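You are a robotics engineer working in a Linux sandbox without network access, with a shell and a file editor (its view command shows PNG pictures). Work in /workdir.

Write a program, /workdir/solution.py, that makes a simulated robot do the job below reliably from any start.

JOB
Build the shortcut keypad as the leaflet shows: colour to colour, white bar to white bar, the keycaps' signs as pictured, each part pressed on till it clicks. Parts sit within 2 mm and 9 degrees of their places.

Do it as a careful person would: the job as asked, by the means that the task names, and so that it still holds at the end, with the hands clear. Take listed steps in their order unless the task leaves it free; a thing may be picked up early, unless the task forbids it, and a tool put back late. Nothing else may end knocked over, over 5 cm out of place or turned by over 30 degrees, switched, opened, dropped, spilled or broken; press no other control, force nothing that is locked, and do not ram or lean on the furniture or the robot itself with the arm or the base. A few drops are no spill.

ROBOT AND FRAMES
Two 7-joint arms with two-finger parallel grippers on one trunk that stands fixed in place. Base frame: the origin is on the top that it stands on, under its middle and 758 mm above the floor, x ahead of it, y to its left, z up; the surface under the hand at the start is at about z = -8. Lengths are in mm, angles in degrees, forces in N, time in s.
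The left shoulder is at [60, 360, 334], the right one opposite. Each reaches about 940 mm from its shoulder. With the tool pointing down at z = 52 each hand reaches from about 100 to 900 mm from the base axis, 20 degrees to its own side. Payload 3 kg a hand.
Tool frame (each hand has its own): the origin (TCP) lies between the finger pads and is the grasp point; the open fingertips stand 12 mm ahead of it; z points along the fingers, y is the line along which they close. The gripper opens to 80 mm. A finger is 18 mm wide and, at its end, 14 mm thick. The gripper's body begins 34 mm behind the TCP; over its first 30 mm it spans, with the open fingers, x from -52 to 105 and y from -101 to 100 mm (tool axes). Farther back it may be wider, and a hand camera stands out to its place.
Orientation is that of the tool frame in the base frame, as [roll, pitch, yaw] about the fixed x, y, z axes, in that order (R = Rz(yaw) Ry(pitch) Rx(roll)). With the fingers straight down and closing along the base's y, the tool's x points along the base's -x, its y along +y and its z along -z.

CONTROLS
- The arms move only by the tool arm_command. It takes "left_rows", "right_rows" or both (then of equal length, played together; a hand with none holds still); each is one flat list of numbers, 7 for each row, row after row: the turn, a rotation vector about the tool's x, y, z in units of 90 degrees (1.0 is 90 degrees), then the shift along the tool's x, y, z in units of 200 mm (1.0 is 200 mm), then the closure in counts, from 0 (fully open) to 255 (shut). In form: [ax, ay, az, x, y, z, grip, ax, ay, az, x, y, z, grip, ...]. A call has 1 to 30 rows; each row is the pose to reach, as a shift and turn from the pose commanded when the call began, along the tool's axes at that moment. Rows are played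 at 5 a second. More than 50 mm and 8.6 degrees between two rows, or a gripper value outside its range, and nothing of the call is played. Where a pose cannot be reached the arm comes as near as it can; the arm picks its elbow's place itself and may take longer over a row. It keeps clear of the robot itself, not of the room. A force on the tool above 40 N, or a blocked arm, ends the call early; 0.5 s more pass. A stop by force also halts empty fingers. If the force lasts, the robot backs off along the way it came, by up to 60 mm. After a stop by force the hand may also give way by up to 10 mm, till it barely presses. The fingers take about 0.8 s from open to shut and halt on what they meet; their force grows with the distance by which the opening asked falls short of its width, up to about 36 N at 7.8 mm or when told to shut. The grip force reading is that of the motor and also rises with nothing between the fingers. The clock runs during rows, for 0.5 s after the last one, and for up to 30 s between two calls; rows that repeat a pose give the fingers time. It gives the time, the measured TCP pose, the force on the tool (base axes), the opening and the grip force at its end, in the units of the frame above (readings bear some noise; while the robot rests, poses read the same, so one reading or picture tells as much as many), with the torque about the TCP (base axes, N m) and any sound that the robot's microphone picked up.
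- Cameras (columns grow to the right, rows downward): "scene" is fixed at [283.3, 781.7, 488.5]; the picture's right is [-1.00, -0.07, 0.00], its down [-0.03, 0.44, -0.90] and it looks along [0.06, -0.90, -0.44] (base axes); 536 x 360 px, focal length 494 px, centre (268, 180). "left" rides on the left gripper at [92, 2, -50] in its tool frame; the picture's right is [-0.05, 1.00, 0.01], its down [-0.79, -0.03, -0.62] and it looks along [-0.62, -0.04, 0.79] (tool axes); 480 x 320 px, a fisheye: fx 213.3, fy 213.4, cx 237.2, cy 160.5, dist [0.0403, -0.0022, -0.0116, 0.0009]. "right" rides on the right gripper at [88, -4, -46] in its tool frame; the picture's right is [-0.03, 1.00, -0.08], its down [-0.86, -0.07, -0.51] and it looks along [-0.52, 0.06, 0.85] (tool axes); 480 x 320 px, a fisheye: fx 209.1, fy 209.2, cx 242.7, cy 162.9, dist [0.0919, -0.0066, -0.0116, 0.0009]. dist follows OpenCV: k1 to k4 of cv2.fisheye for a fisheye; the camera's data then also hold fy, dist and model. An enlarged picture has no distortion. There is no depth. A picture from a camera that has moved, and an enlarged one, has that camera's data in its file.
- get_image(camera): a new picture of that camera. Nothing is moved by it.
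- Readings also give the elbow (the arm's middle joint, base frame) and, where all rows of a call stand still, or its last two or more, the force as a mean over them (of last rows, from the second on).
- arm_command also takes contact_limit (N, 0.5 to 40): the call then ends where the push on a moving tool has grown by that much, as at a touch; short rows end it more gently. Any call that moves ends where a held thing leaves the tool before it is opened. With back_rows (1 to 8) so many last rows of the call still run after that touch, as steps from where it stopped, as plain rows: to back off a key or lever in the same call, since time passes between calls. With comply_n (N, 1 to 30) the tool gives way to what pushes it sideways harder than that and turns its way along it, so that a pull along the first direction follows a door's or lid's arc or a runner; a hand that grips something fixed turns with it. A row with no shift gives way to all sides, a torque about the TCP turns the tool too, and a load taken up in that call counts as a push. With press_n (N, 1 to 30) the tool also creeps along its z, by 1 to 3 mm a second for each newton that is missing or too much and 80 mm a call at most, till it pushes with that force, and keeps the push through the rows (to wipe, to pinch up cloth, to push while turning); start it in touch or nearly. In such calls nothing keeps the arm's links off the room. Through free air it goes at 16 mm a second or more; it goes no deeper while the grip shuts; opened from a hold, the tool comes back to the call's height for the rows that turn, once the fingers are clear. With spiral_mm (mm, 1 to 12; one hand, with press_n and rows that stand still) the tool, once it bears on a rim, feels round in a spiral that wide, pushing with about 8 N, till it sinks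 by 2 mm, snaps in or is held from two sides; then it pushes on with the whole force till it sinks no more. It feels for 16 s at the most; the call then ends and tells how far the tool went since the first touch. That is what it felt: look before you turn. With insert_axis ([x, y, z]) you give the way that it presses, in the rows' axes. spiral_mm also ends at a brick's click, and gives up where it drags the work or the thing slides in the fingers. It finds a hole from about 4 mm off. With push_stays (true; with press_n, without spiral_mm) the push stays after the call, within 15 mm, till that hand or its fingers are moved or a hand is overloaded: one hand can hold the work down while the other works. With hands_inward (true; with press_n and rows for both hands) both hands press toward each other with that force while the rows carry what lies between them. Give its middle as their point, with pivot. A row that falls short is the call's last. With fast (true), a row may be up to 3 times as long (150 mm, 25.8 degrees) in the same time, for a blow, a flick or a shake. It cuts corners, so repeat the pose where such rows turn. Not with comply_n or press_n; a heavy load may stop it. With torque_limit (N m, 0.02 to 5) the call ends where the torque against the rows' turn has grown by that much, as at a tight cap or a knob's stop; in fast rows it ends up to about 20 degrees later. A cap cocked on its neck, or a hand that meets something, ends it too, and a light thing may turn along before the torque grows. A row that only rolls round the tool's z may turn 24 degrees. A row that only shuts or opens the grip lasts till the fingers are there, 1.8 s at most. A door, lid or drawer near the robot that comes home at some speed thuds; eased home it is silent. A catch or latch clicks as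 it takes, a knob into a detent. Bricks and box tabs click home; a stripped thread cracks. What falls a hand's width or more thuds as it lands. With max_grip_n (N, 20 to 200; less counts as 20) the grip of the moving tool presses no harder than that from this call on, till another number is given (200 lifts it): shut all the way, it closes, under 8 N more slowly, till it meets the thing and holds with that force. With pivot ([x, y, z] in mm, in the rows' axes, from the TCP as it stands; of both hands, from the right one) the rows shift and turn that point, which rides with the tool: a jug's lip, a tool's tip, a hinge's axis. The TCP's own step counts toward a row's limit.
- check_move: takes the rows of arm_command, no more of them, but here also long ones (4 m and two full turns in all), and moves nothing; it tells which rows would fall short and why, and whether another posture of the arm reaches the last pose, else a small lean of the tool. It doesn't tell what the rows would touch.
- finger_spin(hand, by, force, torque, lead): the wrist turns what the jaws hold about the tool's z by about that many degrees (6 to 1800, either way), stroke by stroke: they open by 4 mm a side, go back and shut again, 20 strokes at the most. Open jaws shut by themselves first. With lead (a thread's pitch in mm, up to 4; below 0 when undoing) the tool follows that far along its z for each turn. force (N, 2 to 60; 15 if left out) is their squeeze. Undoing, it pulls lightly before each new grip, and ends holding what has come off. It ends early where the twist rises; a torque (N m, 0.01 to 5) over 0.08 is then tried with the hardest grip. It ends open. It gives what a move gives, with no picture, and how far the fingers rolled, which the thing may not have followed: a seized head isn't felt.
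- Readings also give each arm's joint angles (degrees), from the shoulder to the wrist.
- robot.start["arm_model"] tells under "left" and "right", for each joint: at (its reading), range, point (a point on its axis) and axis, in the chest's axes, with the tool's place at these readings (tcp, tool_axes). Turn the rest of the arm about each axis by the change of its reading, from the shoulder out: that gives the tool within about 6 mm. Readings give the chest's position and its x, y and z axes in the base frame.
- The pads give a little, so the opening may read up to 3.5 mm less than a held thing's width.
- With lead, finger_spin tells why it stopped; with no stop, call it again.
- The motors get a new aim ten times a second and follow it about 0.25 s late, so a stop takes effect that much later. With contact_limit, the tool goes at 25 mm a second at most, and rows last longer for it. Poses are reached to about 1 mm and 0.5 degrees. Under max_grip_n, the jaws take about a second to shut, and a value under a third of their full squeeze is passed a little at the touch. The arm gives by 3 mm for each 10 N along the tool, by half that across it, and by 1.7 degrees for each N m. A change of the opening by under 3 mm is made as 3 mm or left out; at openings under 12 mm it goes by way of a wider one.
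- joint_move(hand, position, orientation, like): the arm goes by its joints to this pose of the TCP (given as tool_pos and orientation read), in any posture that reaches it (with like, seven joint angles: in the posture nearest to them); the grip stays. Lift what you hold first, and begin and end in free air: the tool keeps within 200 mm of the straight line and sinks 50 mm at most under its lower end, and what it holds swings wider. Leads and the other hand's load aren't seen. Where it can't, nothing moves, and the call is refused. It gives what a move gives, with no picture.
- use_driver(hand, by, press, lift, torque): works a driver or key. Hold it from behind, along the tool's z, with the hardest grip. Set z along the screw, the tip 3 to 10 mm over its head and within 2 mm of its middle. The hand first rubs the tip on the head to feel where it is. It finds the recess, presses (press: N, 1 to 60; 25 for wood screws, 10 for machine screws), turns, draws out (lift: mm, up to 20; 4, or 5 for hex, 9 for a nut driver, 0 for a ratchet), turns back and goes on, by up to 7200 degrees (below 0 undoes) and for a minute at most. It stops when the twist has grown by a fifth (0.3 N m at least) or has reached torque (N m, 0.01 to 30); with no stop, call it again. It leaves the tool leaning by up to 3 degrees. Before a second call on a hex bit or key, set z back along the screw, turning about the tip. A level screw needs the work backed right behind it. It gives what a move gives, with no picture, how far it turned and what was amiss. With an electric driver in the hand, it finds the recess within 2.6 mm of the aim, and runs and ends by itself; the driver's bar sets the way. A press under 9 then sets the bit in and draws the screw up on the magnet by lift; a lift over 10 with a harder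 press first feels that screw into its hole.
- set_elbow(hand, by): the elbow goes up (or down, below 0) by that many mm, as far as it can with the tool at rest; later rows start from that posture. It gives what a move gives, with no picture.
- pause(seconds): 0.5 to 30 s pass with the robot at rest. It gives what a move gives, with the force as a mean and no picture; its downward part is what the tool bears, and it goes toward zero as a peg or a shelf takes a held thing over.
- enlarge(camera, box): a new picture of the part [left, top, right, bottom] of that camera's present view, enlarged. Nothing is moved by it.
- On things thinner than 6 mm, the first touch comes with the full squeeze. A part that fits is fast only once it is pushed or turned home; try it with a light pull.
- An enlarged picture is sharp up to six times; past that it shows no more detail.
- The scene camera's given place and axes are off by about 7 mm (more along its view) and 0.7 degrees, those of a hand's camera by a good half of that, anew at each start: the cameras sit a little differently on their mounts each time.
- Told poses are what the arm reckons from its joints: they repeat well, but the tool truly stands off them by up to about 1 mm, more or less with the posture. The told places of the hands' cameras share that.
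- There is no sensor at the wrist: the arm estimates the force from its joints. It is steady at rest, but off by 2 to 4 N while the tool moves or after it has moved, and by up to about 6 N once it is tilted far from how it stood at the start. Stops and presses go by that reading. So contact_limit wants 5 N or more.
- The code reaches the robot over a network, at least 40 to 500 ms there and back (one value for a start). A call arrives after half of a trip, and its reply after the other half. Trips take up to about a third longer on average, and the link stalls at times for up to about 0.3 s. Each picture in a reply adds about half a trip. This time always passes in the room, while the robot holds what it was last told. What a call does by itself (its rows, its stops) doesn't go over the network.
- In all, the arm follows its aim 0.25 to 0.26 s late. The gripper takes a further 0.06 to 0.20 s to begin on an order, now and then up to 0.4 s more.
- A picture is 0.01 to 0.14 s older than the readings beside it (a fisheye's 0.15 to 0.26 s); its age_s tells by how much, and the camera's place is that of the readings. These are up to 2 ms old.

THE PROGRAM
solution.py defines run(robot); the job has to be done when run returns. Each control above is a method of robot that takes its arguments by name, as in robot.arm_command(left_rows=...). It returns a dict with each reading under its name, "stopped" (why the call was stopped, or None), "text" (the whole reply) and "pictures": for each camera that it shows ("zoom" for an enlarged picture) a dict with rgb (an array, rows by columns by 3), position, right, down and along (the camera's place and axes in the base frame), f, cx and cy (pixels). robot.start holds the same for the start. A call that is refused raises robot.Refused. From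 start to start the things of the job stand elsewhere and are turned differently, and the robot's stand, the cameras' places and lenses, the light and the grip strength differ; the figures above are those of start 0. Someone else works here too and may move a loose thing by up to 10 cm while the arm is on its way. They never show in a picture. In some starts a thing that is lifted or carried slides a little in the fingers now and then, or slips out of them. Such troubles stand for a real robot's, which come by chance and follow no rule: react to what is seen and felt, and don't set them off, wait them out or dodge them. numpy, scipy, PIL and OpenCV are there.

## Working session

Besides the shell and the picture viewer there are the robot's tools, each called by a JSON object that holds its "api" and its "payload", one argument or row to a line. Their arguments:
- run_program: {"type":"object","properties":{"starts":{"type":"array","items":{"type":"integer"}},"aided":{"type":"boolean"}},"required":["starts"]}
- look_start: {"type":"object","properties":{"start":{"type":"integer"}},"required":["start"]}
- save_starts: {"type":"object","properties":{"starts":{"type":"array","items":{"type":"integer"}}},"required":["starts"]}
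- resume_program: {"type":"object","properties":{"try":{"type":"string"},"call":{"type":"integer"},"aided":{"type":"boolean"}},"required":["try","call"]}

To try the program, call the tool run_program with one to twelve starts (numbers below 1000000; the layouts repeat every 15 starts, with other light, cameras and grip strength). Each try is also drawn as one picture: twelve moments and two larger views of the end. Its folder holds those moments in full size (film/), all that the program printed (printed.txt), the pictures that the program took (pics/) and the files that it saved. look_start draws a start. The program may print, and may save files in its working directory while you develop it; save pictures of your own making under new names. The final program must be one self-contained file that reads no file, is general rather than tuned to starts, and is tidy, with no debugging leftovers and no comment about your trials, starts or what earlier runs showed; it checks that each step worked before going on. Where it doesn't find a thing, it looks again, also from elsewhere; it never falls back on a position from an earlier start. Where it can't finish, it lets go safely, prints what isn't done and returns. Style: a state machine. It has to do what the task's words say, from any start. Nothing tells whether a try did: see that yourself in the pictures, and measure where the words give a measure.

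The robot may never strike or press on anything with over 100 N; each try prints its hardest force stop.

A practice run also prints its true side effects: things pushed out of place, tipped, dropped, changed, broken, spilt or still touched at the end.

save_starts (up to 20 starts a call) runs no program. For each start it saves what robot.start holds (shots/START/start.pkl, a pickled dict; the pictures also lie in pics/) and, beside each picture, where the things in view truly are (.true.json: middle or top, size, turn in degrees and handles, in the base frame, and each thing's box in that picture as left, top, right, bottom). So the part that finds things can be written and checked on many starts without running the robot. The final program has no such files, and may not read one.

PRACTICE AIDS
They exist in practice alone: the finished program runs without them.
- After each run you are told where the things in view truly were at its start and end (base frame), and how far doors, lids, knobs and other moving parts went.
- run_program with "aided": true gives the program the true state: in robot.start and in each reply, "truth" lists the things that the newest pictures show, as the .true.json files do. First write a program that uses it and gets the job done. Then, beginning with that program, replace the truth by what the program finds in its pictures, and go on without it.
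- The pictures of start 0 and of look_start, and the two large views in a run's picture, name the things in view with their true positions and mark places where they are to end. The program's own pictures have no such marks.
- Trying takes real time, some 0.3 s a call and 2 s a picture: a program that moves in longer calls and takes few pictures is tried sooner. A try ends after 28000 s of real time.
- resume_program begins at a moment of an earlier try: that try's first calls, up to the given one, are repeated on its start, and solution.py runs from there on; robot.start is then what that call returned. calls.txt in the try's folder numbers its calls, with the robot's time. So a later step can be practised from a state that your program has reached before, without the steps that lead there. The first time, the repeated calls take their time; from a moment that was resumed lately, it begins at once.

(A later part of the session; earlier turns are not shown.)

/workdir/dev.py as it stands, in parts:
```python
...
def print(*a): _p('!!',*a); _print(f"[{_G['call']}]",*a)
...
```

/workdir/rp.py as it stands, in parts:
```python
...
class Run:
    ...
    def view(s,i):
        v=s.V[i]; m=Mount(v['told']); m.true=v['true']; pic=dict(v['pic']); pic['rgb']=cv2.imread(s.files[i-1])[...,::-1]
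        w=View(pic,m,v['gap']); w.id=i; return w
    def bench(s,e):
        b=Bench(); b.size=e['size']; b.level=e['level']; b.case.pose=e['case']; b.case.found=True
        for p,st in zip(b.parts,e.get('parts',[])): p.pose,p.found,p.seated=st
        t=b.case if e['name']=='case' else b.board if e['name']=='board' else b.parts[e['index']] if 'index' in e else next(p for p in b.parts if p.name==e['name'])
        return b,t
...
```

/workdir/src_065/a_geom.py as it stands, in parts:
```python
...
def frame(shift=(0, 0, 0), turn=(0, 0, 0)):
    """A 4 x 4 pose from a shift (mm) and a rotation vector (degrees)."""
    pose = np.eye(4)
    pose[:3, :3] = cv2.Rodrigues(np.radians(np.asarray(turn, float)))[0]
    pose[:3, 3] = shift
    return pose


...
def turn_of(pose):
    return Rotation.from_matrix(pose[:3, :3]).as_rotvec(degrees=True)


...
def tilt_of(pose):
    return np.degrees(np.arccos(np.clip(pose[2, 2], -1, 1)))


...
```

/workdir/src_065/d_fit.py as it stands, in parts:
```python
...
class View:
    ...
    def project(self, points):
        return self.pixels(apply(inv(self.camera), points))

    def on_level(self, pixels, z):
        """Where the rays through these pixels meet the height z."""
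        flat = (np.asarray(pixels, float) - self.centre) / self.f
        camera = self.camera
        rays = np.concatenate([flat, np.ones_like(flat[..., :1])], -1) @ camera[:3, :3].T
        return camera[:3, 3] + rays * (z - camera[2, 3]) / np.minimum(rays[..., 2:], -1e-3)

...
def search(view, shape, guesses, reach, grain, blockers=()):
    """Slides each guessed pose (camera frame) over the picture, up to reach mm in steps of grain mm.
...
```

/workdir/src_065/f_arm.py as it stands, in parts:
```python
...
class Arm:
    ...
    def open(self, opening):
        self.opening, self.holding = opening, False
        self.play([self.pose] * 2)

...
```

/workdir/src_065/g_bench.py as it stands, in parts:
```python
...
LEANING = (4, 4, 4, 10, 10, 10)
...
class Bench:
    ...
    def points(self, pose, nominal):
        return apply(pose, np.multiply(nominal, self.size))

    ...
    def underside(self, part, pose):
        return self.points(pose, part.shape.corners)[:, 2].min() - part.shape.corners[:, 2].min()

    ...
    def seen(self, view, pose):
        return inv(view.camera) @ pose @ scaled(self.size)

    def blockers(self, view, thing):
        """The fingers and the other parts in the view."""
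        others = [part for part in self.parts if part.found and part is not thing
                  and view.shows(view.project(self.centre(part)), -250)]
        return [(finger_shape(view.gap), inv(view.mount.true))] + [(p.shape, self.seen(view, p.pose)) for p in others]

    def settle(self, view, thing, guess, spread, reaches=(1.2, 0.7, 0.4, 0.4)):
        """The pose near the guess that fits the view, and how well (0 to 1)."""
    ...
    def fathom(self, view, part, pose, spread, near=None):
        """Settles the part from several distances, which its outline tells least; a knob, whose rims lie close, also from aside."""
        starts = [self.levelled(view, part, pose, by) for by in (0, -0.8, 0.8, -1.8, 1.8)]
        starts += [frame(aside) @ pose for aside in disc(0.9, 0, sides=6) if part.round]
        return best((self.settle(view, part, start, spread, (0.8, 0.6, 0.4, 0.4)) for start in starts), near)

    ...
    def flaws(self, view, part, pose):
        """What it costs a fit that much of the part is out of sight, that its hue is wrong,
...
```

View /workdir/v/a.png

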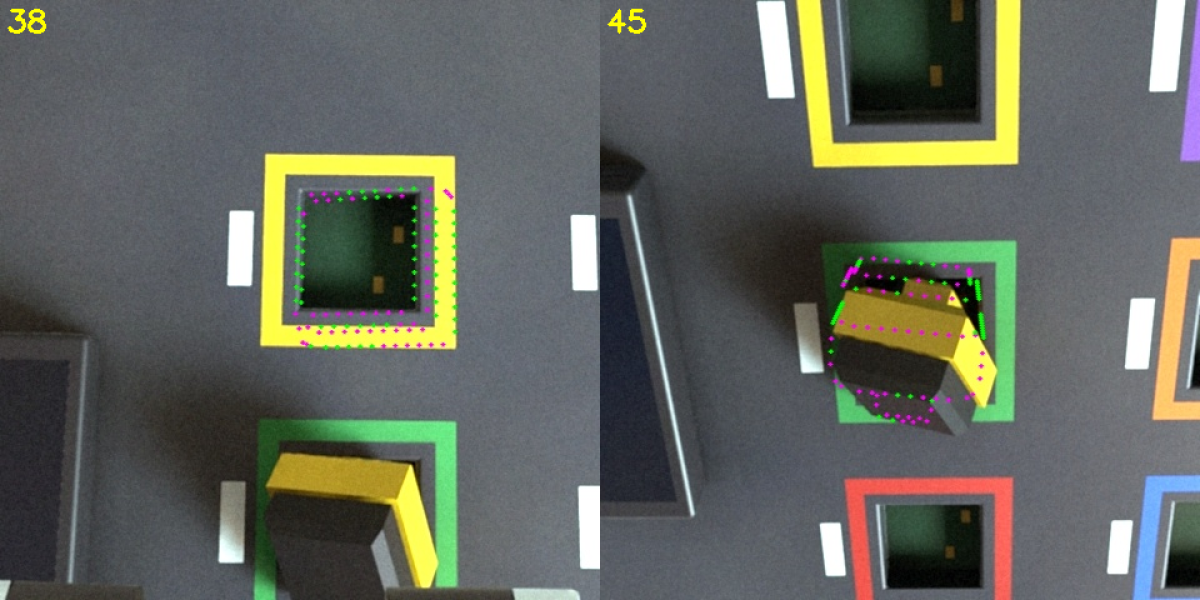

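```bash
cd /workdir && cat src/d_fit.py && cat t36.py && cat src/a_geom.py
```

```text
# ---------------------------------------------------------------- pictures and model fitting

GLARE = 200  # next to anything this bright, an edge counts whatever its colours


def camera_pose(picture):
    left, _, right = np.linalg.svd(np.array([picture["right"], picture["down"], picture["along"]], float).T)
    pose = frame(picture["position"])
    pose[:3, :3] = left @ right
    return pose


class Mount:
    """Where a hand's camera sits on the tool: as told, and as calibrated."""

    def __init__(self, told):
        self.told = told
        self.true = told.copy()
        self.calibrated = False


class View:
    """An enlarged, and so undistorted, picture of a hand's camera."""

    def __init__(self, picture, mount, gap):
        self.rgb = np.ascontiguousarray(picture["rgb"], np.uint8)
        self.f = picture["f"]
        self.centre = np.array([picture["cx"], picture["cy"]]) - 0.5
        self.size = np.array(self.rgb.shape[1::-1])
        self.mount, self.gap = mount, gap
        self.tool = camera_pose(picture) @ inv(mount.told)
        self.log = np.log(self.rgb.astype(np.float32) + np.float32(6 + 0.15 * self.rgb.mean()))

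    @property
    def camera(self):
        return self.tool @ self.mount.true

    def pixels(self, local):
        return local[..., :2] / np.maximum(local[..., 2:], 1.0) * self.f + self.centre

    def project(self, points):
        return self.pixels(apply(inv(self.camera), points))

    def on_level(self, pixels, z):
        """Where the rays through these pixels meet the height z."""
        flat = (np.asarray(pixels, float) - self.centre) / self.f
        camera = self.camera
        rays = np.concatenate([flat, np.ones_like(flat[..., :1])], -1) @ camera[:3, :3].T
        return camera[:3, 3] + rays * (z - camera[2, 3]) / np.minimum(rays[..., 2:], -1e-3)

    def sample(self, image, pixels):
        columns, rows = np.clip(np.rint(pixels), 0, self.size - 1).astype(int).T
        return image[rows, columns]

    def shows(self, pixels, margin=3):
        return ((pixels > margin) & (pixels < self.size - 1 - margin)).all(-1)


def hidden(points, eye, solids):
    """Which points lie behind one of the convex solids, seen from the eye."""
    behind = np.zeros(len(points), bool)
    for walls in solids:
        start = points @ walls[:, :3].T + walls[:, 3] + 0.1
        rise = walls[:, :3] @ eye + walls[:, 3] + 0.1 - start
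        meets = -start / np.where(abs(rise) < 1e-9, 1e-9, rise)
        behind |= np.where(rise < 0, meets, 0).max(1, initial=0) < np.where(rise >= 0, meets, 1).min(1, initial=1)
    return behind


class Outline:
    """The edge points of a shape that a view shows; poses are in the camera's frame."""

    def __init__(self, view, shape, pose, blockers=()):
        table, eye = shape.table, inv(pose)[:3, 3]
        sight = unit(eye - table[:, :3])
        first, second = (table[:, 9:12] * sight).sum(1) > 0.03, (table[:, 12:15] * sight).sum(1) > 0.03
        keep = (first != second) | (first & (table[:, 17] > 0))
        keep[keep] = ~hidden(table[keep, :3], eye, shape.solids)
        facing = keep.sum()
        for other, other_pose in blockers:
            back = inv(other_pose)
            keep[keep] = ~hidden(apply(back @ pose, table[keep, :3]), back[:3, 3], other.solids)
        keep[keep] = view.shows(view.pixels(apply(pose, table[keep, :3])))
        table, sight, outer = table[keep], sight[keep], (first != second)[keep]
        across = unit(np.cross(table[:, 3:6], sight))
        across *= np.sign((across * table[:, 6:9]).sum(1))[:, None]
        bulge = np.where(outer[:, None], -across, unit(table[:, 9:12] + table[:, 12:15]))
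        self.view = view
        self.in_sight = keep.sum() / max(facing, 1)
        self.points = table[:, :3] + bulge * table[:, 16:17]
        self.tint = table[:, 15].astype(int)
        self.tints = shape.tints
        self.pixels = self.at(pose)
        along = unit(view.pixels(apply(pose, self.points + 0.1 * table[:, 3:6])) - self.pixels)
        normals = along[:, ::-1] * (1, -1)
        inward = view.pixels(apply(pose, self.points + 0.1 * across)) - self.pixels
        self.normals = normals * np.sign((normals * inward).sum(1))[:, None]
        depth = apply(pose, self.points)[:, 2].mean() if len(table) else pose[2, 3]
        self.px_per_mm = view.f / max(depth, 20.0)

    def at(self, pose):
        return self.view.pixels(apply(pose, self.points))

    def snap(self, reach):
        """Looks across each edge, up to reach pixels, for the picture's own edge."""
        if not len(self.points):
            self.targets, self.found = self.pixels, np.zeros(0, bool)
            return
        steps = np.arange(-np.ceil(reach) - 4, np.ceil(reach) + 4.1, 0.5)
        along = self.normals[:, ::-1] * (1, -1)
        profile = 0
        for side in np.linspace(-1, 1, 7) * np.clip(0.4 * self.px_per_mm, 1, 4):
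            grid = ((self.pixels + side * along)[:, None] + steps[:, None] * self.normals[:, None]).astype(np.float32)
            profile = profile + cv2.remap(self.view.log, grid, None, cv2.INTER_LINEAR, borderMode=cv2.BORDER_REPLICATE)
        slope = gaussian_filter1d(profile, 2.0, axis=1, order=1) * (2 / 7)
        wanted = np.array([contrasts(*t).T if t else np.zeros((3, 2)) for t in self.tints])[self.tint]
        steep = norm(slope, axis=2)
        tinted = (self.tint > 0) & (self.view.sample(self.view.rgb, self.pixels + steps[0] * self.normals).min(1) < GLARE)
        strength = np.sqrt(steep * np.where(tinted[:, None], (slope @ wanted).max(2).clip(0), steep))
        middle, inner = strength[:, 1:-1], steps[1:-1]
        peaks = (middle >= strength[:, :-2]) & (middle >= strength[:, 2:]) & (abs(inner) <= reach)
        merit = peaks * middle ** 0.7 * np.exp(-0.7 * (inner / reach) ** 2)
        k, rows = merit.argmax(1) + 1, np.arange(len(merit))
        before, top, after = strength[rows, k - 1], strength[rows, k], strength[rows, k + 1]
        offset = steps[k] + 0.25 * np.clip((before - after) / np.minimum(before - 2 * top + after, -1e-9), -1, 1)
        self.targets = self.pixels + offset[:, None] * self.normals
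        self.found = peaks[rows, k - 1] & (top > np.where(self.tint > 0, 0.025, 0.04))

    def errors(self, pose):
        return ((self.at(pose) - self.targets) * self.normals).sum(1)[self.found]

    def agreement(self, pose):
        """The share of the edge points that lie on an edge of the picture; small marks weigh more."""
        close = abs(self.errors(pose)) < max(0.8, 0.2 * self.px_per_mm)
        weights = np.maximum(np.bincount(self.tint), 10.0)[self.tint] ** -0.7
        return weights[self.found][close].sum() / max(weights.sum(), 2)

    def off_hue(self, colour):
        """How far the picture's hue just inside the edges of this paint is from that paint's, in steps from paint to paint;
        for a bare part, from grey."""
        painted = np.array([(tint[0] if tint else None) == colour for tint in self.tints])[self.tint]
        rgb = self.view.sample(self.view.rgb, (self.pixels + 1.2 * self.px_per_mm * self.normals)[painted])
        chroma = (rgb @ CHROMA / (rgb.mean(1, keepdims=True) + 10)).sum(0) / max(len(rgb), 1)
        if colour is None:
            return np.interp(norm(chroma), (0.2, 0.4), (0, 1))
        step = np.interp((bearing(chroma) - HUES["red"]) % 360 + HUES["red"], [*HUES.values(), HUES["red"] + 360], range(7))
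        return np.interp(norm(chroma), (0, 0.25), (0.8, min(abs(wrap(step - list(HUES).index(colour), 6)), 1.5)))


def refine(terms, poses_of, start, spread, reaches=(1.0, 0.6, 0.4, 0.4)):
    """Moves the parameters till the shapes' edges lie on the pictures' edges.

    terms: (view, shape, blockers); poses_of(parameters) gives each term's pose in its camera's frame;
    spread: how far each parameter is expected to lie from zero.
    Gives the parameters and each term's agreement.
    """
    x, spread = np.array(start, float), np.asarray(spread, float)
    for reach in reaches:
        outlines = [Outline(view, shape, pose, blockers) for (view, shape, blockers), pose in zip(terms, poses_of(x))]
        noise, tolerance = [], []
        for outline in outlines:
            pixels = max(reach * outline.px_per_mm, 1.5 + reach)
            outline.snap(pixels)
            noise += [max(0.7, 0.12 * outline.px_per_mm)] * outline.found.sum()
            tolerance += [pixels / 4] * outline.found.sum()

        def errors(at):
            return np.concatenate([outline.errors(pose) for outline, pose in zip(outlines, poses_of(at))])

        now = errors(x)
        slopes = np.array([(errors(x + 1e-3 * step) - now) / 1e-3 for step in np.eye(len(x))]).T
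        change = np.zeros(len(x))
        for _ in range(6):
            weight = 1 / (1 + ((now + slopes @ change) / tolerance) ** 2) ** 2 / np.square(noise)
            change = -np.linalg.solve(slopes.T * weight @ slopes + np.diag(spread ** -2),
                                      slopes.T @ (weight * now) + x / spread ** 2)
        x += change
    return x, [outline.agreement(pose) for outline, pose in zip(outlines, poses_of(x))]


def edge_maps(image, tints):
    """For each tint and each of 16 directions, how much of an edge each pixel has (0 to 1)."""
    image = cv2.GaussianBlur(image, (0, 0), 0.7)
    gx, gy = cv2.Sobel(image, cv2.CV_32F, 1, 0, scale=0.125), cv2.Sobel(image, cv2.CV_32F, 0, 1, scale=0.125)
    maps = np.zeros((len(tints), 16) + image.shape[:2], np.float32)
    for i, tint in enumerate(tints):
        wanted = contrasts(*tint)[0].astype(np.float32) if tint else None
        dx, dy = (gx @ wanted, gy @ wanted) if tint else (gx, gy)
        slopes = [dx * float(np.cos(k * np.pi / 8)) + dy * float(np.sin(k * np.pi / 8)) for k in range(8)]
        slopes = slopes + [-s for s in slopes] if tint else [norm(s, axis=2) for s in slopes] * 2
        for k in range(16):
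            excess = np.maximum(slopes[k] - abs(slopes[(k + 4) % 16]), 0)
            maps[i, k] = excess / (excess + 0.08)
    return maps


def search(view, shape, guesses, reach, grain, blockers=()):
    """Slides each guessed pose (camera frame) over the picture, up to reach mm in steps of grain mm.

    Gives (score, index of the guess, shift in pixels), best first.
    """
    outlines = [Outline(view, shape, guess, blockers) for guess in guesses]
    seen = [outline for outline in outlines if len(outline.points) >= 8]
    if not seen:
        return []
    shrink = max(1.0, grain * seen[0].px_per_mm)
    half = int(np.ceil(reach * seen[0].px_per_mm / shrink))
    every = np.vstack([outline.pixels for outline in seen])
    corner = every.min(0) - (half + 2) * shrink
    extent = np.ceil((every.max(0) - corner) / shrink).astype(int) + half + 3
    warp = np.array([[shrink, 0, corner[0]], [0, shrink, corner[1]]])
    image = cv2.warpAffine(cv2.GaussianBlur(view.log, (0, 0), 0.4 * shrink), warp, (int(extent[0]), int(extent[1])),
                           flags=cv2.INTER_LINEAR | cv2.WARP_INVERSE_MAP, borderMode=cv2.BORDER_REPLICATE)
    windows = sliding_window_view(edge_maps(image, shape.tints), (2 * half + 1,) * 2, axis=(2, 3))
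    results = []
    for index, outline in enumerate(outlines):
        if len(outline.points) < 8:
            continue
        some = np.unique(np.linspace(0, len(outline.points) - 1, 160).astype(int))
        cell = np.rint((outline.pixels[some] - corner) / shrink).astype(int) - half
        way = np.rint(bearing(outline.normals[some].T) / 22.5).astype(int) % 16
        votes = windows[outline.tint[some], way, cell[:, 1], cell[:, 0]].mean(0)
        row, column = np.unravel_index(votes.argmax(), votes.shape)
        results.append((float(votes[row, column]), index, (np.array([column, row]) - half) * shrink))
    return sorted(results, key=lambda result: -result[0])

exec(open('ld.py').read())
from multiprocessing import Pool
cv2.setNumThreads(1)
r=Run(sys.argv[1]); lo,hi=int(sys.argv[2]),int(sys.argv[3])
def work(e):
    b,t=r.bench(e); v=r.view(e['view']); B=[x for x in r.log if x['name']=='board']
    if B: b.board.pose=B[0]['pose']
    t0=time.time(); p,q=b.find_loose(v,t,e['guess'],t.extent[0]/2+2 if e['state']=='survey' else 18)
    return f"v{e['view']} {e['name']} was q{e['q']:.2f} t{tilt_of(e['pose']):.0f} u{b.underside(t,e['pose'])-b.level:.1f} | q{q:.2f} f{b.flaws(v,t,p):.2f} t{tilt_of(p):.0f} u{b.underside(t,p)-b.level:.1f} {b.points(p,t.middle)} {time.time()-t0:.1f}s"
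print('\n'.join(Pool(2).map(work,[e for e in r.log if lo<=e['view']<=hi and e['index']>=0 and e['state'] in('survey','approach')])))
import itertools
from collections import namedtuple
from contextlib import suppress

import cv2
import numpy as np
from numpy.lib.stride_tricks import sliding_window_view
from scipy.ndimage import gaussian_filter1d
from scipy.optimize import least_squares, linear_sum_assignment
from scipy.spatial import ConvexHull, cKDTree
from scipy.spatial.transform import Rotation


# ---------------------------------------------------------------- geometry

inv = np.linalg.inv
norm = np.linalg.norm


def unit(v):
    v = np.asarray(v, float)
    return v / np.maximum(np.linalg.norm(v, axis=-1, keepdims=True), 1e-9)


def wrap(angle, period=360.0):
    return (angle + period / 2) % period - period / 2


def frame(shift=(0, 0, 0), turn=(0, 0, 0)):
    """A 4 x 4 pose from a shift (mm) and a rotation vector (degrees)."""
    pose = np.eye(4)
    pose[:3, :3] = cv2.Rodrigues(np.radians(np.asarray(turn, float)))[0]
    pose[:3, 3] = shift
    return pose


def upright(position, yaw):
    return frame(position, (0, 0, yaw))


def scaled(size):
    return np.diag([size, size, size, 1.0])


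def apply(pose, points):
    return np.asarray(points, float) @ pose[:3, :3].T + pose[:3, 3]


def turn_of(pose):
    return Rotation.from_matrix(pose[:3, :3]).as_rotvec(degrees=True)


def yaw_of(pose):
    return np.degrees(np.arctan2(pose[1, 0] - pose[0, 1], pose[0, 0] + pose[1, 1]))


def tilt_of(pose):
    return np.degrees(np.arccos(np.clip(pose[2, 2], -1, 1)))


def bearing(v):
    return np.degrees(np.arctan2(v[1], v[0]))


def raised(pose, by):
    return frame((0, 0, by)) @ pose


def at_height(pose, z):
    return raised(pose, z - pose[2, 3])


def spun(pose, yaw):
    return pose @ upright((0, 0, 0), yaw)


def alike(first, second, distance, angle):
    step = inv(first) @ second
    return norm(step[:3, 3]) <= distance and np.trace(step[:3, :3]) >= 1 + 2 * np.cos(np.radians(angle))


def around(point, radius):
    return point + radius * np.vstack([np.eye(3), -np.eye(3)])
```

```bash
cd /workdir && cat ld.py && cat > t60.py <<'E'
exec(open('ld.py').read())
from multiprocessing import Pool
cv2.setNumThreads(1)
r=Run('065_start196')
def work(vid):
    e=[e for e in r.log if e['view']==vid and e['index']>=0][0]
    b,t=r.bench(e); v=r.view(vid); B=[x for x in r.log if x['name']=='board']
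    b.board.pose=B[0]['pose']
    t0=time.time()
    atts=[]
    for R in Rotation.random(6000,random_state=1).as_matrix():
        a=np.eye(4); a[:3,:3]=R; atts.append(a)
    mid=np.array([300,-159,14.])
    gs=[frame(mid-b.points(a,t.middle))@a for a in atts]
    rk=search(v,t.shape,[b.seen(v,g) for g in gs],6,0.7,b.blockers(v,t))
    out=[f"v{vid} search {time.time()-t0:.1f}"]
    for s,i,sh in rk[:14]:
        m=b.points(gs[i],t.middle)
        st=frame(v.on_level(v.project(m)+sh,m[2])-m)@gs[i]
        p,q=b.settle(v,t,st,LEANING,(1.2,.7,.5,.4))
        p,q2=b.fathom(v,t,p,LEANING)
        out.append(f" s{s:.2f} q{q:.2f} q{q2:.2f} f{b.flaws(v,t,p):.2f} t{tilt_of(p):.0f} {turn_of(p)} down {p[2,:3]} u{b.underside(t,p)-b.level:.1f} {b.points(p,t.middle)}")
    return '\n'.join(out)
print('\n'.join(Pool(2).map(work,[45,36,40])))
E
python t60.py
```

```text
exec(open('rp.py').read())
def pname(n): return n.replace('key switch','switch').replace('volume ','')
def load(d):
    r=Run(d); D=pickle.load(open(r.d+'/data.pkl','rb')); return r,D
def mkbench(D):
    b=Bench(); b.size=D['size']; b.level=D['level']; b.case.pose=D['case']; b.case.found=True; b.paints=D['paints']
    for p in b.parts: p.pose=np.eye(4)
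    return b
def target(r,e):
    v=r.view(e['view']); c=[t for t in e['truth'] if t['name']==e['name']]
    return v,min(c,key=lambda t:norm(v.project(np.array(t['centre'],float))-v.size/2)) if c else None
RUNS=['039_start%d'%s for s in (16,17,20,22,23)]
def sheet(ims,cols,size,out='v/a.png'):
    ims=[cv2.resize(i,(size,size),interpolation=cv2.INTER_AREA) for i in ims]; ims+=[ims[0]*0]*(-len(ims)%cols)
    cv2.imwrite(out,np.vstack([np.hstack(ims[i:i+cols]) for i in range(0,len(ims),cols)]))
v45 search 3.3
 s0.59 q0.54 q0.85 f0.00 t131 [-123.98   76.9   -59.09] down [ 0.38 -0.66 -0.65] u-4.3 [ 300.33 -158.89   15.42]
 s0.59 q0.85 q0.85 f0.00 t131 [-30.15 128.34 -17.7 ] down [-0.65 -0.38 -0.65] u-4.4 [ 300.31 -158.9    15.38]
 s0.58 q0.85 q0.85 f0.00 t131 [-124.05   76.86  -59.11] down [ 0.38 -0.65 -0.65] u-4.4 [ 300.3  -158.9    15.37]
 s0.57 q0.62 q0.63 f0.00 t131 [148.01  34.72  66.68] down [ 0.66  0.38 -0.65] u-4.4 [ 300.32 -158.9    15.39]
 s0.57 q0.49 q0.52 f0.20 t117 [-151.33   14.86  -93.01] down [ 0.88 -0.11 -0.46] u-11.3 [ 298.12 -157.62    7.71]
 s0.57 q0.45 q0.45 f0.00 t122 [-64.96 111.69 -49.66] down [-0.24 -0.82 -0.52] u-3.7 [ 300.7  -158.34   15.98]
 s0.56 q0.85 q0.85 f0.00 t131 [-30.15 128.34 -17.7 ] down [-0.65 -0.38 -0.65] u-4.4 [ 300.31 -158.9    15.37]
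 s0.56 q0.85 q0.85 f0.00 t131 [-30.14 128.34 -17.7 ] down [-0.65 -0.38 -0.65] u-4.4 [ 300.29 -158.9    15.34]
 s0.56 q0.61 q0.63 f0.40 t115 [-140.08   16.54  -88.29] down [ 0.86 -0.3  -0.42] u-18.5 [ 296.41 -158.42    1.66]
 s0.56 q0.62 q0.63 f0.00 t131 [148.01  34.72  66.68] down [ 0.66  0.38 -0.65] u-4.4 [ 300.31 -158.9    15.39]
 s0.55 q0.62 q0.63 f0.00 t131 [148.01  34.72  66.68] down [ 0.66  0.38 -0.65] u-4.4 [ 300.32 -158.9    15.39]
 s0.55 q0.85 q0.85 f0.00 t131 [-30.15 128.34 -17.7 ] down [-0.65 -0.38 -0.65] u-4.4 [ 300.3  -158.9    15.37]
 s0.54 q0.87 q0.85 f0.00 t131 [-30.15 128.34 -17.7 ] down [-0.65 -0.38 -0.65] u-4.4 [ 300.31 -158.9    15.37]
 s0.53 q0.40 q0.42 f0.00 t136 [-125.57   71.24  -44.2 ] down [ 0.23 -0.66 -0.71] u-7.1 [ 298.97 -158.38   11.66]
v36 search 3.4
 s0.60 q0.49 q0.53 f0.16 t131 [-136.12   81.58  -71.36] down [ 0.59 -0.47 -0.66] u-10.5 [ 298.21 -158.77    9.4 ]
 s0.59 q0.81 q0.82 f0.00 t130 [-28.8  127.56 -18.79] down [-0.66 -0.39 -0.64] u-1.9 [ 298.73 -158.22   17.98]
 s0.59 q0.74 q0.79 f0.00 t132 [-125.61   77.66  -57.8 ] down [ 0.38 -0.63 -0.67] u-2.4 [ 298.69 -158.2    17.19]
 s0.59 q0.61 q0.77 f0.00 t132 [-125.54   78.93  -60.19] down [ 0.4  -0.63 -0.67] u-4.1 [ 298.63 -158.39   15.66]
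 s0.58 q0.71 q0.73 f0.00 t130 [148.27  33.21  67.62] down [ 0.67  0.37 -0.65] u-1.8 [ 298.73 -158.22   18.  ]
 s0.58 q0.47 q0.48 f0.00 t135 [-30.62 141.95 -47.58] down [-0.31 -0.64 -0.71] u-7.0 [ 298.   -159.42   12.17]
 s0.57 q0.43 q0.52 f0.16 t132 [-33.02 134.19 -38.83] down [-0.44 -0.59 -0.67] u-10.5 [ 298.16 -158.86    9.34]
 s0.57 q0.79 q0.82 f0.00 t130 [-122.87   77.6   -60.83] down [ 0.39 -0.66 -0.64] u-1.8 [ 298.73 -158.22   18.06]
 s0.57 q0.57 q0.71 f0.00 t135 [-31.01 133.03 -22.88] down [-0.57 -0.43 -0.7 ] u-5.4 [ 298.49 -158.59   14.21]
 s0.57 q0.73 q0.73 f0.00 t130 [148.22  33.16  67.64] down [ 0.67  0.37 -0.65] u-1.7 [ 298.73 -158.22   18.05]
 s0.57 q0.49 q0.49 f0.00 t147 [-40.71 142.47 -11.45] down [-0.46 -0.28 -0.84] u-1.6 [ 298.71 -158.07   16.75]
 s0.57 q0.54 q0.58 f0.00 t142 [-143.02   80.81  -55.78] down [ 0.48 -0.39 -0.79] u-0.4 [ 298.67 -158.17   18.38]
 s0.56 q0.74 q0.79 f0.00 t132 [-125.63   78.74  -59.11] down [ 0.39 -0.63 -0.67] u-4.6 [ 298.63 -158.38   15.13]
 s0.56 q0.80 q0.82 f0.00 t130 [-122.87   77.59  -60.83] down [ 0.39 -0.66 -0.64] u-1.9 [ 298.73 -158.22   17.95]
v40 search 3.4
 s0.63 q0.57 q0.57 f0.00 t130 [149.11  33.77  68.41] down [ 0.67  0.36 -0.65] u0.8 [ 300.79 -161.24   20.47]
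 s0.63 q0.74 q0.75 f0.00 t130 [-29.18 127.78 -17.4 ] down [-0.67 -0.38 -0.64] u0.0 [ 300.72 -160.98   19.81]
 s0.62 q0.75 q0.76 f0.00 t130 [-28.81 128.12 -16.05] down [-0.67 -0.36 -0.65] u-0.1 [ 300.71 -160.94   19.65]
 s0.62 q0.50 q0.57 f0.00 t137 [-26.81 134.61  -7.04] down [-0.65 -0.22 -0.73] u-2.6 [ 300.3  -159.79   16.04]
 s0.61 q0.72 q0.76 f0.00 t130 [-122.37   77.45  -58.09] down [ 0.36 -0.67 -0.65] u-0.1 [ 300.71 -160.93   19.62]
 s0.60 q0.73 q0.76 f0.00 t130 [-29.19 127.79 -17.45] down [-0.67 -0.38 -0.64] u0.2 [ 300.73 -161.03   19.97]
 s0.60 q0.70 q0.76 f0.00 t130 [-122.9    77.21  -59.49] down [ 0.38 -0.67 -0.64] u-0.2 [ 300.7  -160.9    19.58]
 s0.60 q0.77 q0.76 f0.00 t130 [-122.77   77.29  -58.92] down [ 0.37 -0.67 -0.65] u-0.4 [ 300.68 -160.82   19.32]
 s0.59 q0.56 q0.55 f0.00 t130 [147.95  33.77  67.81] down [ 0.67  0.38 -0.64] u0.1 [ 300.72 -160.99   19.85]
 s0.59 q0.56 q0.57 f0.00 t130 [149.11  33.76  68.39] down [ 0.67  0.36 -0.65] u0.6 [ 300.78 -161.19   20.33]
 s0.59 q0.56 q0.57 f0.00 t130 [149.12  33.77  68.4 ] down [ 0.67  0.36 -0.65] u0.9 [ 300.79 -161.27   20.57]
 s0.59 q0.60 q0.60 f0.00 t133 [-117.89   78.98  -46.36] down [ 0.19 -0.71 -0.68] u-0.5 [ 300.62 -160.38   18.26]
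 s0.59 q0.77 q0.75 f0.00 t130 [-122.22   77.28  -58.01] down [ 0.36 -0.67 -0.65] u0.6 [ 300.77 -161.19   20.34]
 s0.59 q0.74 q0.75 f0.00 t130 [-122.84   77.17  -59.45] down [ 0.38 -0.67 -0.64] u0.1 [ 300.72 -160.99   19.85]
```

```bash
cd /workdir && cat src/h_plan.py
```

```text
# ---------------------------------------------------------------- planning

# Boxes in the tool's frame around the gripper's body, the camera and the wrist.
HAND = np.array([[[-45, -102, -200], [32, 102, -34]], [[20, -22, -200], [120, 22, -38]], [[-60, -85, -400], [85, 85, -110]]])
SKIRT = oblong(165, 204, -34, 37)
# How near the robot lets the tool come to its mast, by the angle between the mast and the tool's heading.
KEEP_OFF = np.array([[0, 35, 50, 70, 90, 110, 132, 152, 180], [83, 85, 103, 123, 131, 127, 104, 127, 137]])
HEADROOM = 25.0
LEAN, STEEPEST = 12.0, 49.0
ARM_CHANGE, UNSAFE = 6.0, 50.0

# grasp: the tool's pose in the part's frame. A plan ends on the seat, turned by yaw, or else at a resting place.
Plan = namedtuple("Plan", "cost arm part grasp yaw rest")
# A tool pose that has failed: those within the angle of it cost more from then on.
Mishap = namedtuple("Mishap", "arm tool angle cost")


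def cheapest(plans):
    return min(plans, key=lambda plan: plan.cost)


def dearer(plan, by):
    return plan._replace(cost=plan.cost + by)


def clearance(tool, boxes, points):
    """The least distance of the points from boxes that ride on the tool; below zero inside."""
    local = apply(inv(tool), points)[:, None]
    beyond = np.maximum(boxes[:, 0] - local, local - boxes[:, 1])
    return (norm(beyond.clip(0), axis=2) + beyond.max(2).clip(max=0)).min(initial=99)


def lowest(tool):
    """The height of the hand's lowest point."""
    return apply(tool, np.vstack([oblong(18, 60, FINGERTIP), SKIRT]))[:, 2].min()


def strain(radius):
    """What it costs an arm to work at this distance from its shoulder."""
    return (max(290 - radius, 0) / 50) ** 2 + (max(radius - 680, 0) / 40) ** 2


class Planner:
    def __init__(self, bench, arms):
        self.bench, self.arms = bench, arms
        self.mishaps = []
        self.tray = np.zeros((0, 3))

    def width(self, part, grasp):
        return np.ptp(part.shape.corners @ grasp[:3, 1]) * self.bench.size + 2 * part.shape.table[:, 16].max()

    def finger_room(self, part, pose, grasp):
        """The opening for this grasp, and the room that it leaves between the fingers and other things."""
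        bench, tool, shut = self.bench, pose @ grasp, self.width(part, grasp) / 2
        near = [other for other in bench.parts if other is not part and other.found and alike(other.pose, pose, 80, 180)]
        points = np.vstack([bench.points(other.pose, other.shape.table[:, :3]) for other in near] + [bench.walls()])
        points = points[points[:, 2] > apply(tool, oblong(18, 18, FINGERTIP))[:, 2].min()]
        points = points[norm(points - tool[:3, 3], axis=1) < 90]
        for margin in (4.5, 3.2, 2.0):
            half = shut + margin
            fingers = np.array([[[-9, shut, -60], [9, half + 14, 12]], [[-9, -half - 14, -60], [9, -shut, 12]],
                                [[-12, -half - 32, -60], [12, half + 32, -14]]])
            room = clearance(tool, fingers, points)
            if room > margin - 1:
                break
        return 2 * half, room

    def other(self, arm):
        return self.arms[arm is self.arms[0]]

    def hand_room(self, arm, tool):
        """How far the hand is from the tall things about it, and the forearm from the other arm."""
        near = self.bench.room[norm(self.bench.room - apply(tool, (0, 0, -200)), axis=1) < 310]
        return min(clearance(tool, HAND, near), arm.forearm_room(tool, self.other(arm)))

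    def low_room(self, tool):
        """The room between the hand and the kit, which it only comes near when it leans far or reaches down to the desk."""
        bench = self.bench
        if apply(tool, SKIRT)[:, 2].min() > bench.level + HEADROOM + 2:
            return 99
        points = [bench.points(part.pose, part.shape.corners) for part in bench.parts if part.found]
        return clearance(tool, HAND, np.vstack(points + [bench.walls(), self.tray]))

    def body_room(self, tool):
        """How far the hand is from where the robot stops it, at its mast and at the thicker feet of its arms."""
        posts = np.array([(0, 0)] + [arm.shoulder for arm in self.arms])
        toward = posts - apply(tool, [(0, 0, -50), (0, 0, -150)])[:, None, :2]
        return (norm(toward, axis=2) - (0, 74, 74) - np.interp(abs(wrap(bearing(toward.T).T - yaw_of(tool @ DOWN))), *KEEP_OFF)).min()

    def reach_cost(self, arm, tool):
        """How awkward this pose of the tool, and the one over it, is for the arm."""
        slack = arm.slack(at_height(tool, self.bench.level + HEADROOM + 19))
        cost = sum((max(25 - margin, 0) / 14) ** 2 + 10 * (margin < 2) for margin in (slack, self.body_room(tool)))
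        twist = abs(arm.twist(tool))
        cost += 0.6 * (twist / 150) ** 8 + (max(twist - 155, 0) / 5) ** 2 + max(1.5 * tool[2, 0], -4 * tool[2, 0])
        return cost + sum(m.cost for m in self.mishaps if m.arm is arm and alike(tool, m.tool, 12, m.angle))

    def cost(self, arm, part, pose, grasp):
        """How awkward it is to hold the part at this pose with this grasp."""
        tool = pose @ grasp
        cost = self.reach_cost(arm, tool)
        if cost > UNSAFE:
            return cost
        cost += (max(3 - self.finger_room(part, pose, grasp)[1], 0) / 1.5) ** 3
        room = min(self.hand_room(arm, tool) - max(tilt_of(tool @ DOWN) - LEAN, 0), 4 * self.low_room(tool))
        return cost + (max(30 - room, 0) / 14) ** 3 + UNSAFE * (room < 0)

    def grasps(self, part):
        """Upright and leaning grasps. Pads flat on a keycap's slopes would shoot it out, so upright ones take its corners."""
        grasps = []
        for heading in range(0, 360, min(part.period, 90)):
            hold = upright((0, 0, part.hold * self.bench.size), heading)
            grasps += [hold @ tool_pose((0, 0, FINGERTIP), turn) for turn in ((-37, 37) if part.kind == "keycap" else (0,))]
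            grasps += [hold @ tool_pose((way * part.tip, 0, 0), 0, way * LEAN) @ frame((way * 9, 0, -FINGERTIP)) for way in (1, -1)]
        return grasps

    def feasible(self, part, grasp):
        """Whether the hand can lean as far as the part is tipped, with both fingers off the floor."""
        tool = part.pose @ grasp
        lean = bearing((-tool[2, 2], tool[2, 0]))
        return not part.tipped or (abs(tool[2, 1]) < 0.1 and -LEAN < lean < STEEPEST
                                   and lowest(tool) > self.bench.underside(part, part.pose) + 0.8)

    def rough_grasps(self, part):
        """(cost, grasp) across a fallen part, best square to it, with a corner of the pads round its widest place."""
        bench, grasps = self.bench, []
        underside, middle = bench.underside(part, part.pose), bench.centre(part)
        floor = underside + max(min(bench.floors() - underside, key=abs), 0)
        across = bearing(min(part.pose[:3, :2].T, key=lambda axis: abs(axis[2])))
        for turn, lean in itertools.product(range(0, 360, 15), (-LEAN, 0, 30, 45)):
            facing = upright(middle, across + turn)
            waist = apply(inv(facing), bench.points(part.pose, part.waist)) * (1, 0, 0)
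            tool = facing @ tool_pose(waist, 0, lean) @ frame((4, 0, 3.5 - FINGERTIP))
            grasps.append((abs(wrap(turn, 90)) ** 0.6, inv(part.pose) @ raised(tool, max(floor + 1.2 - lowest(tool), 0))))
        return grasps

    def endings(self, arm, part, grasp):
        """(cost, yaw) of the best way to seat the part with this grasp."""
        seat, endings = self.bench.seat(part), []
        for yaw in range(0, 360, part.period):
            ahead = apply(inv(spun(seat, yaw) @ grasp), self.bench.points(self.bench.case.pose, (0, -20, 0)))
            blind = max(-ahead[0], 0) / 60
            endings.append((self.cost(arm, part, spun(seat, yaw), grasp) + blind ** 2, yaw))
        return min(endings)

    def free_spots(self, part):
        """Places among the parts' first ones that lie far from all others."""
        others = np.array([other.pose[:3, 3] for other in self.bench.parts if other is not part])
        room = np.minimum(cKDTree(others[:, :2]).query(self.tray[:, :2])[0], 50)
        room -= 0.05 * norm(self.tray - self.tray.mean(0), axis=1)
        spots = []
        for spot in self.tray[np.argsort(-room)]:
            if len(spots) < 5 and all(norm(spot - other) > 30 for other in spots):
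                spots.append(spot)
        return spots

    def resting(self, arm, part, grasp, spots):
        """The best way to leave the part at one of the spots, as nearly upright as the hand can lean;
        if it will fall back, turned round for the next try."""
        axis, plans = inv(grasp)[:3, 2], []
        lean = np.clip(bearing((-axis[2], axis[0])), -LEAN, STEEPEST)
        for spot, heading in itertools.product(spots, range(0, 360, 45)):
            rest = self.bench.laid(part, tool_pose(spot, heading, lean) @ inv(grasp), spot)
            rest = raised(rest, max(spot[2] + 1 - lowest(rest @ grasp), 0))
            turn, tilt = abs(arm.twist(rest @ grasp) - arm.twist(part.pose @ grasp)), tilt_of(rest)
            falls_back = part.tipped and (tilt > 38 or part.kind == "display") and tilt > tilt_of(part.pose) - 55
            cost = self.cost(arm, part, rest, grasp) + tilt / 8 + (8 + abs(turn - 150) / 30 if falls_back else turn / 300)
            plans.append(Plan(cost, arm, part, grasp, None, rest))
        return cheapest(plans)

    def shifting(self, part, working, spots):
        """The best way to take the part, also a fallen one, to one of the spots."""
        grasps = [(0, grasp) for grasp in self.grasps(part) if self.feasible(part, grasp)]
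        if part.tipped or self.bench.on_desk(part, part.pose):
            grasps += self.rough_grasps(part)
        picks = [Plan(cost + self.cost(arm, part, part.pose, grasp) + ARM_CHANGE * (arm is not working), arm, part, grasp, None, None)
                 for arm in self.arms for cost, grasp in grasps]
        bound = cheapest(picks).cost + 12
        return cheapest(dearer(self.resting(pick.arm, part, pick.grasp, spots), pick.cost) for pick in picks if pick.cost < bound)

    def lay_out_tray(self):
        """Notes the flat stretch on which the parts stand, but for the display's holder."""
        display, *places = [part.pose[:3, 3] for part in self.bench.parts if part.found or part.kind == "display"]
        z = np.median(places, axis=0)[2]
        places = np.array([place[:2] for place in places if abs(place[2] - z) < 8])
        grid = np.array(list(itertools.product(*(np.arange(a, b, 4.0) for a, b in zip(places.min(0), places.max(0))))))
        walls = ConvexHull(places).equations
        grid = grid[((grid @ walls[:, :2].T + walls[:, 2]).max(1) < -8) & (norm(grid - display[:2], axis=1) > 60)]
        self.tray = np.c_[grid, np.full(len(grid), z)]

    def plans(self, part, working):
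        """Ways to seat the part straight away, and ways to stand it somewhere handier first."""
        options = [(arm, grasp) for arm in self.arms for grasp in self.grasps(part) if self.feasible(part, grasp)]
        picks = [self.cost(arm, part, part.pose, grasp) + ARM_CHANGE * (arm is not working) for arm, grasp in options]
        endings = [self.endings(arm, part, grasp) for arm, grasp in options]
        direct = [Plan(pick + cost, arm, part, grasp, yaw, None)
                  for (arm, grasp), pick, (cost, yaw) in zip(options, picks, endings)]
        if part.tipped:
            return direct, [dearer(self.shifting(part, working, self.free_spots(part)), min(endings)[0] if endings else 0)]
        if cheapest(direct).cost < min(picks) + min(endings)[0] + 3 and min(picks) < 6:
            return direct, []
        relays = [dearer(self.shifting(part, working, self.free_spots(part)), 10)] if self.bench.on_desk(part, part.pose) else []
        for spot, yaw in itertools.product(self.free_spots(part), range(0, part.period, 30)):
            rest = upright(spot, yaw)
            there = [self.cost(arm, part, rest, grasp) for arm, grasp in options]
            for (arm, grasp), pick, drop in zip(options, picks, there):
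                onward = min(again + cost + ARM_CHANGE * (other is not arm)
                             for (other, _), again, (cost, _) in zip(options, there, endings))
                relays.append(Plan(3 + pick + drop + onward, arm, part, grasp, None, rest))
        return direct, relays

    def clearing(self, part, working):
        """Ways to move the part's nearest neighbour away, each with what the part then costs."""
        loose = [other for other in self.bench.parts if other is not part and other.found and not other.seated]
        other = min(loose, key=lambda other: norm(other.pose[:3, 3] - part.pose[:3, 3]), default=None)
        if other is None or not alike(other.pose, part.pose, 45, 180):
            return []
        other.found = False
        onward = min(plan.cost for plans in self.plans(part, working) for plan in plans)
        other.found = True
        spots = [spot for spot in self.free_spots(other) if norm(spot - part.pose[:3, 3]) > 45]
        return [dearer(self.shifting(other, working, spots[:2]), 4 + onward)] if spots else []

    def best(self, part, working):
        direct, relays = self.plans(part, working)
        return cheapest(direct + relays + (self.clearing(part, working) if relays else []))

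    def off_feet(self):
        """How far the case has to slide so that no seat lies too close to an arm's foot."""
        away = min((self.bench.seat(part)[:2, 3] - arm.shoulder for part in self.bench.parts for arm in self.arms), key=norm)
        return unit(away) * max(176 - norm(away), 0)

    def off_part(self, plan):
        """How far the case has to slide from a part that has fallen beside it, if that leaves no good grasp."""
        bench, middle = self.bench, self.bench.centre(plan.part)
        wall = np.clip(apply(inv(bench.case.pose), middle) / bench.size, CASE_TOP.min(0), CASE_TOP.max(0))
        away = (bench.points(bench.case.pose, wall) - middle)[:2]
        return unit(away) * max(38 - norm(away), 0) * (self.cost(plan.arm, plan.part, plan.part.pose, plan.grasp) > 3)

    def sliding(self, arm, shift):
        """The best way to slide the case: by a part that sits, or by a shaft in place of its knob."""
        handles = [(part, self.bench.seat(part)) for part in self.bench.parts if part.round or part.seated and part.kind != "keycap"]
        return cheapest(Plan(self.cost(arm, part, seat, grasp), arm, part, grasp, None, frame((*shift, 0)) @ seat)
                        for part, seat in handles for grasp in self.grasps(part))

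    def route(self, arm, goal, floor):
        """Stations to the goal that keep the tool over the floor height and the hand off what stands about."""
        start = arm.pose
        enough, routes = min(22, self.hand_room(arm, start), self.hand_room(arm, goal)) - 2, []
        detours = [[]] + [[arm.handy(place)] for place in (self.bench.hub(), start[:3, 3], goal[:3, 3])]
        for extra, detour in itertools.product((0, 60, 140, 300), detours):
            up, over = (at_height(pose, max(pose[2, 3], floor + extra)) for pose in (start, goal))
            between = [frame((*(place - pose[:2, 3]), 0)) @ pose for place in detour for pose in (up, over)]
            stations = [up, up] * bool(up[2, 3] > start[2, 3] + 1) + between + [over, over, goal]
            room = min(self.hand_room(arm, pose) for pose in arm.path(*stations))
            if room >= enough and arm.reaches(*stations):
                return stations
            if min(enough, 0) < room < enough:
                routes.append((room, stations))
        return next((stations for _, stations in sorted(routes, key=lambda r: -r[0]) if arm.reaches(*stations)), None)
```

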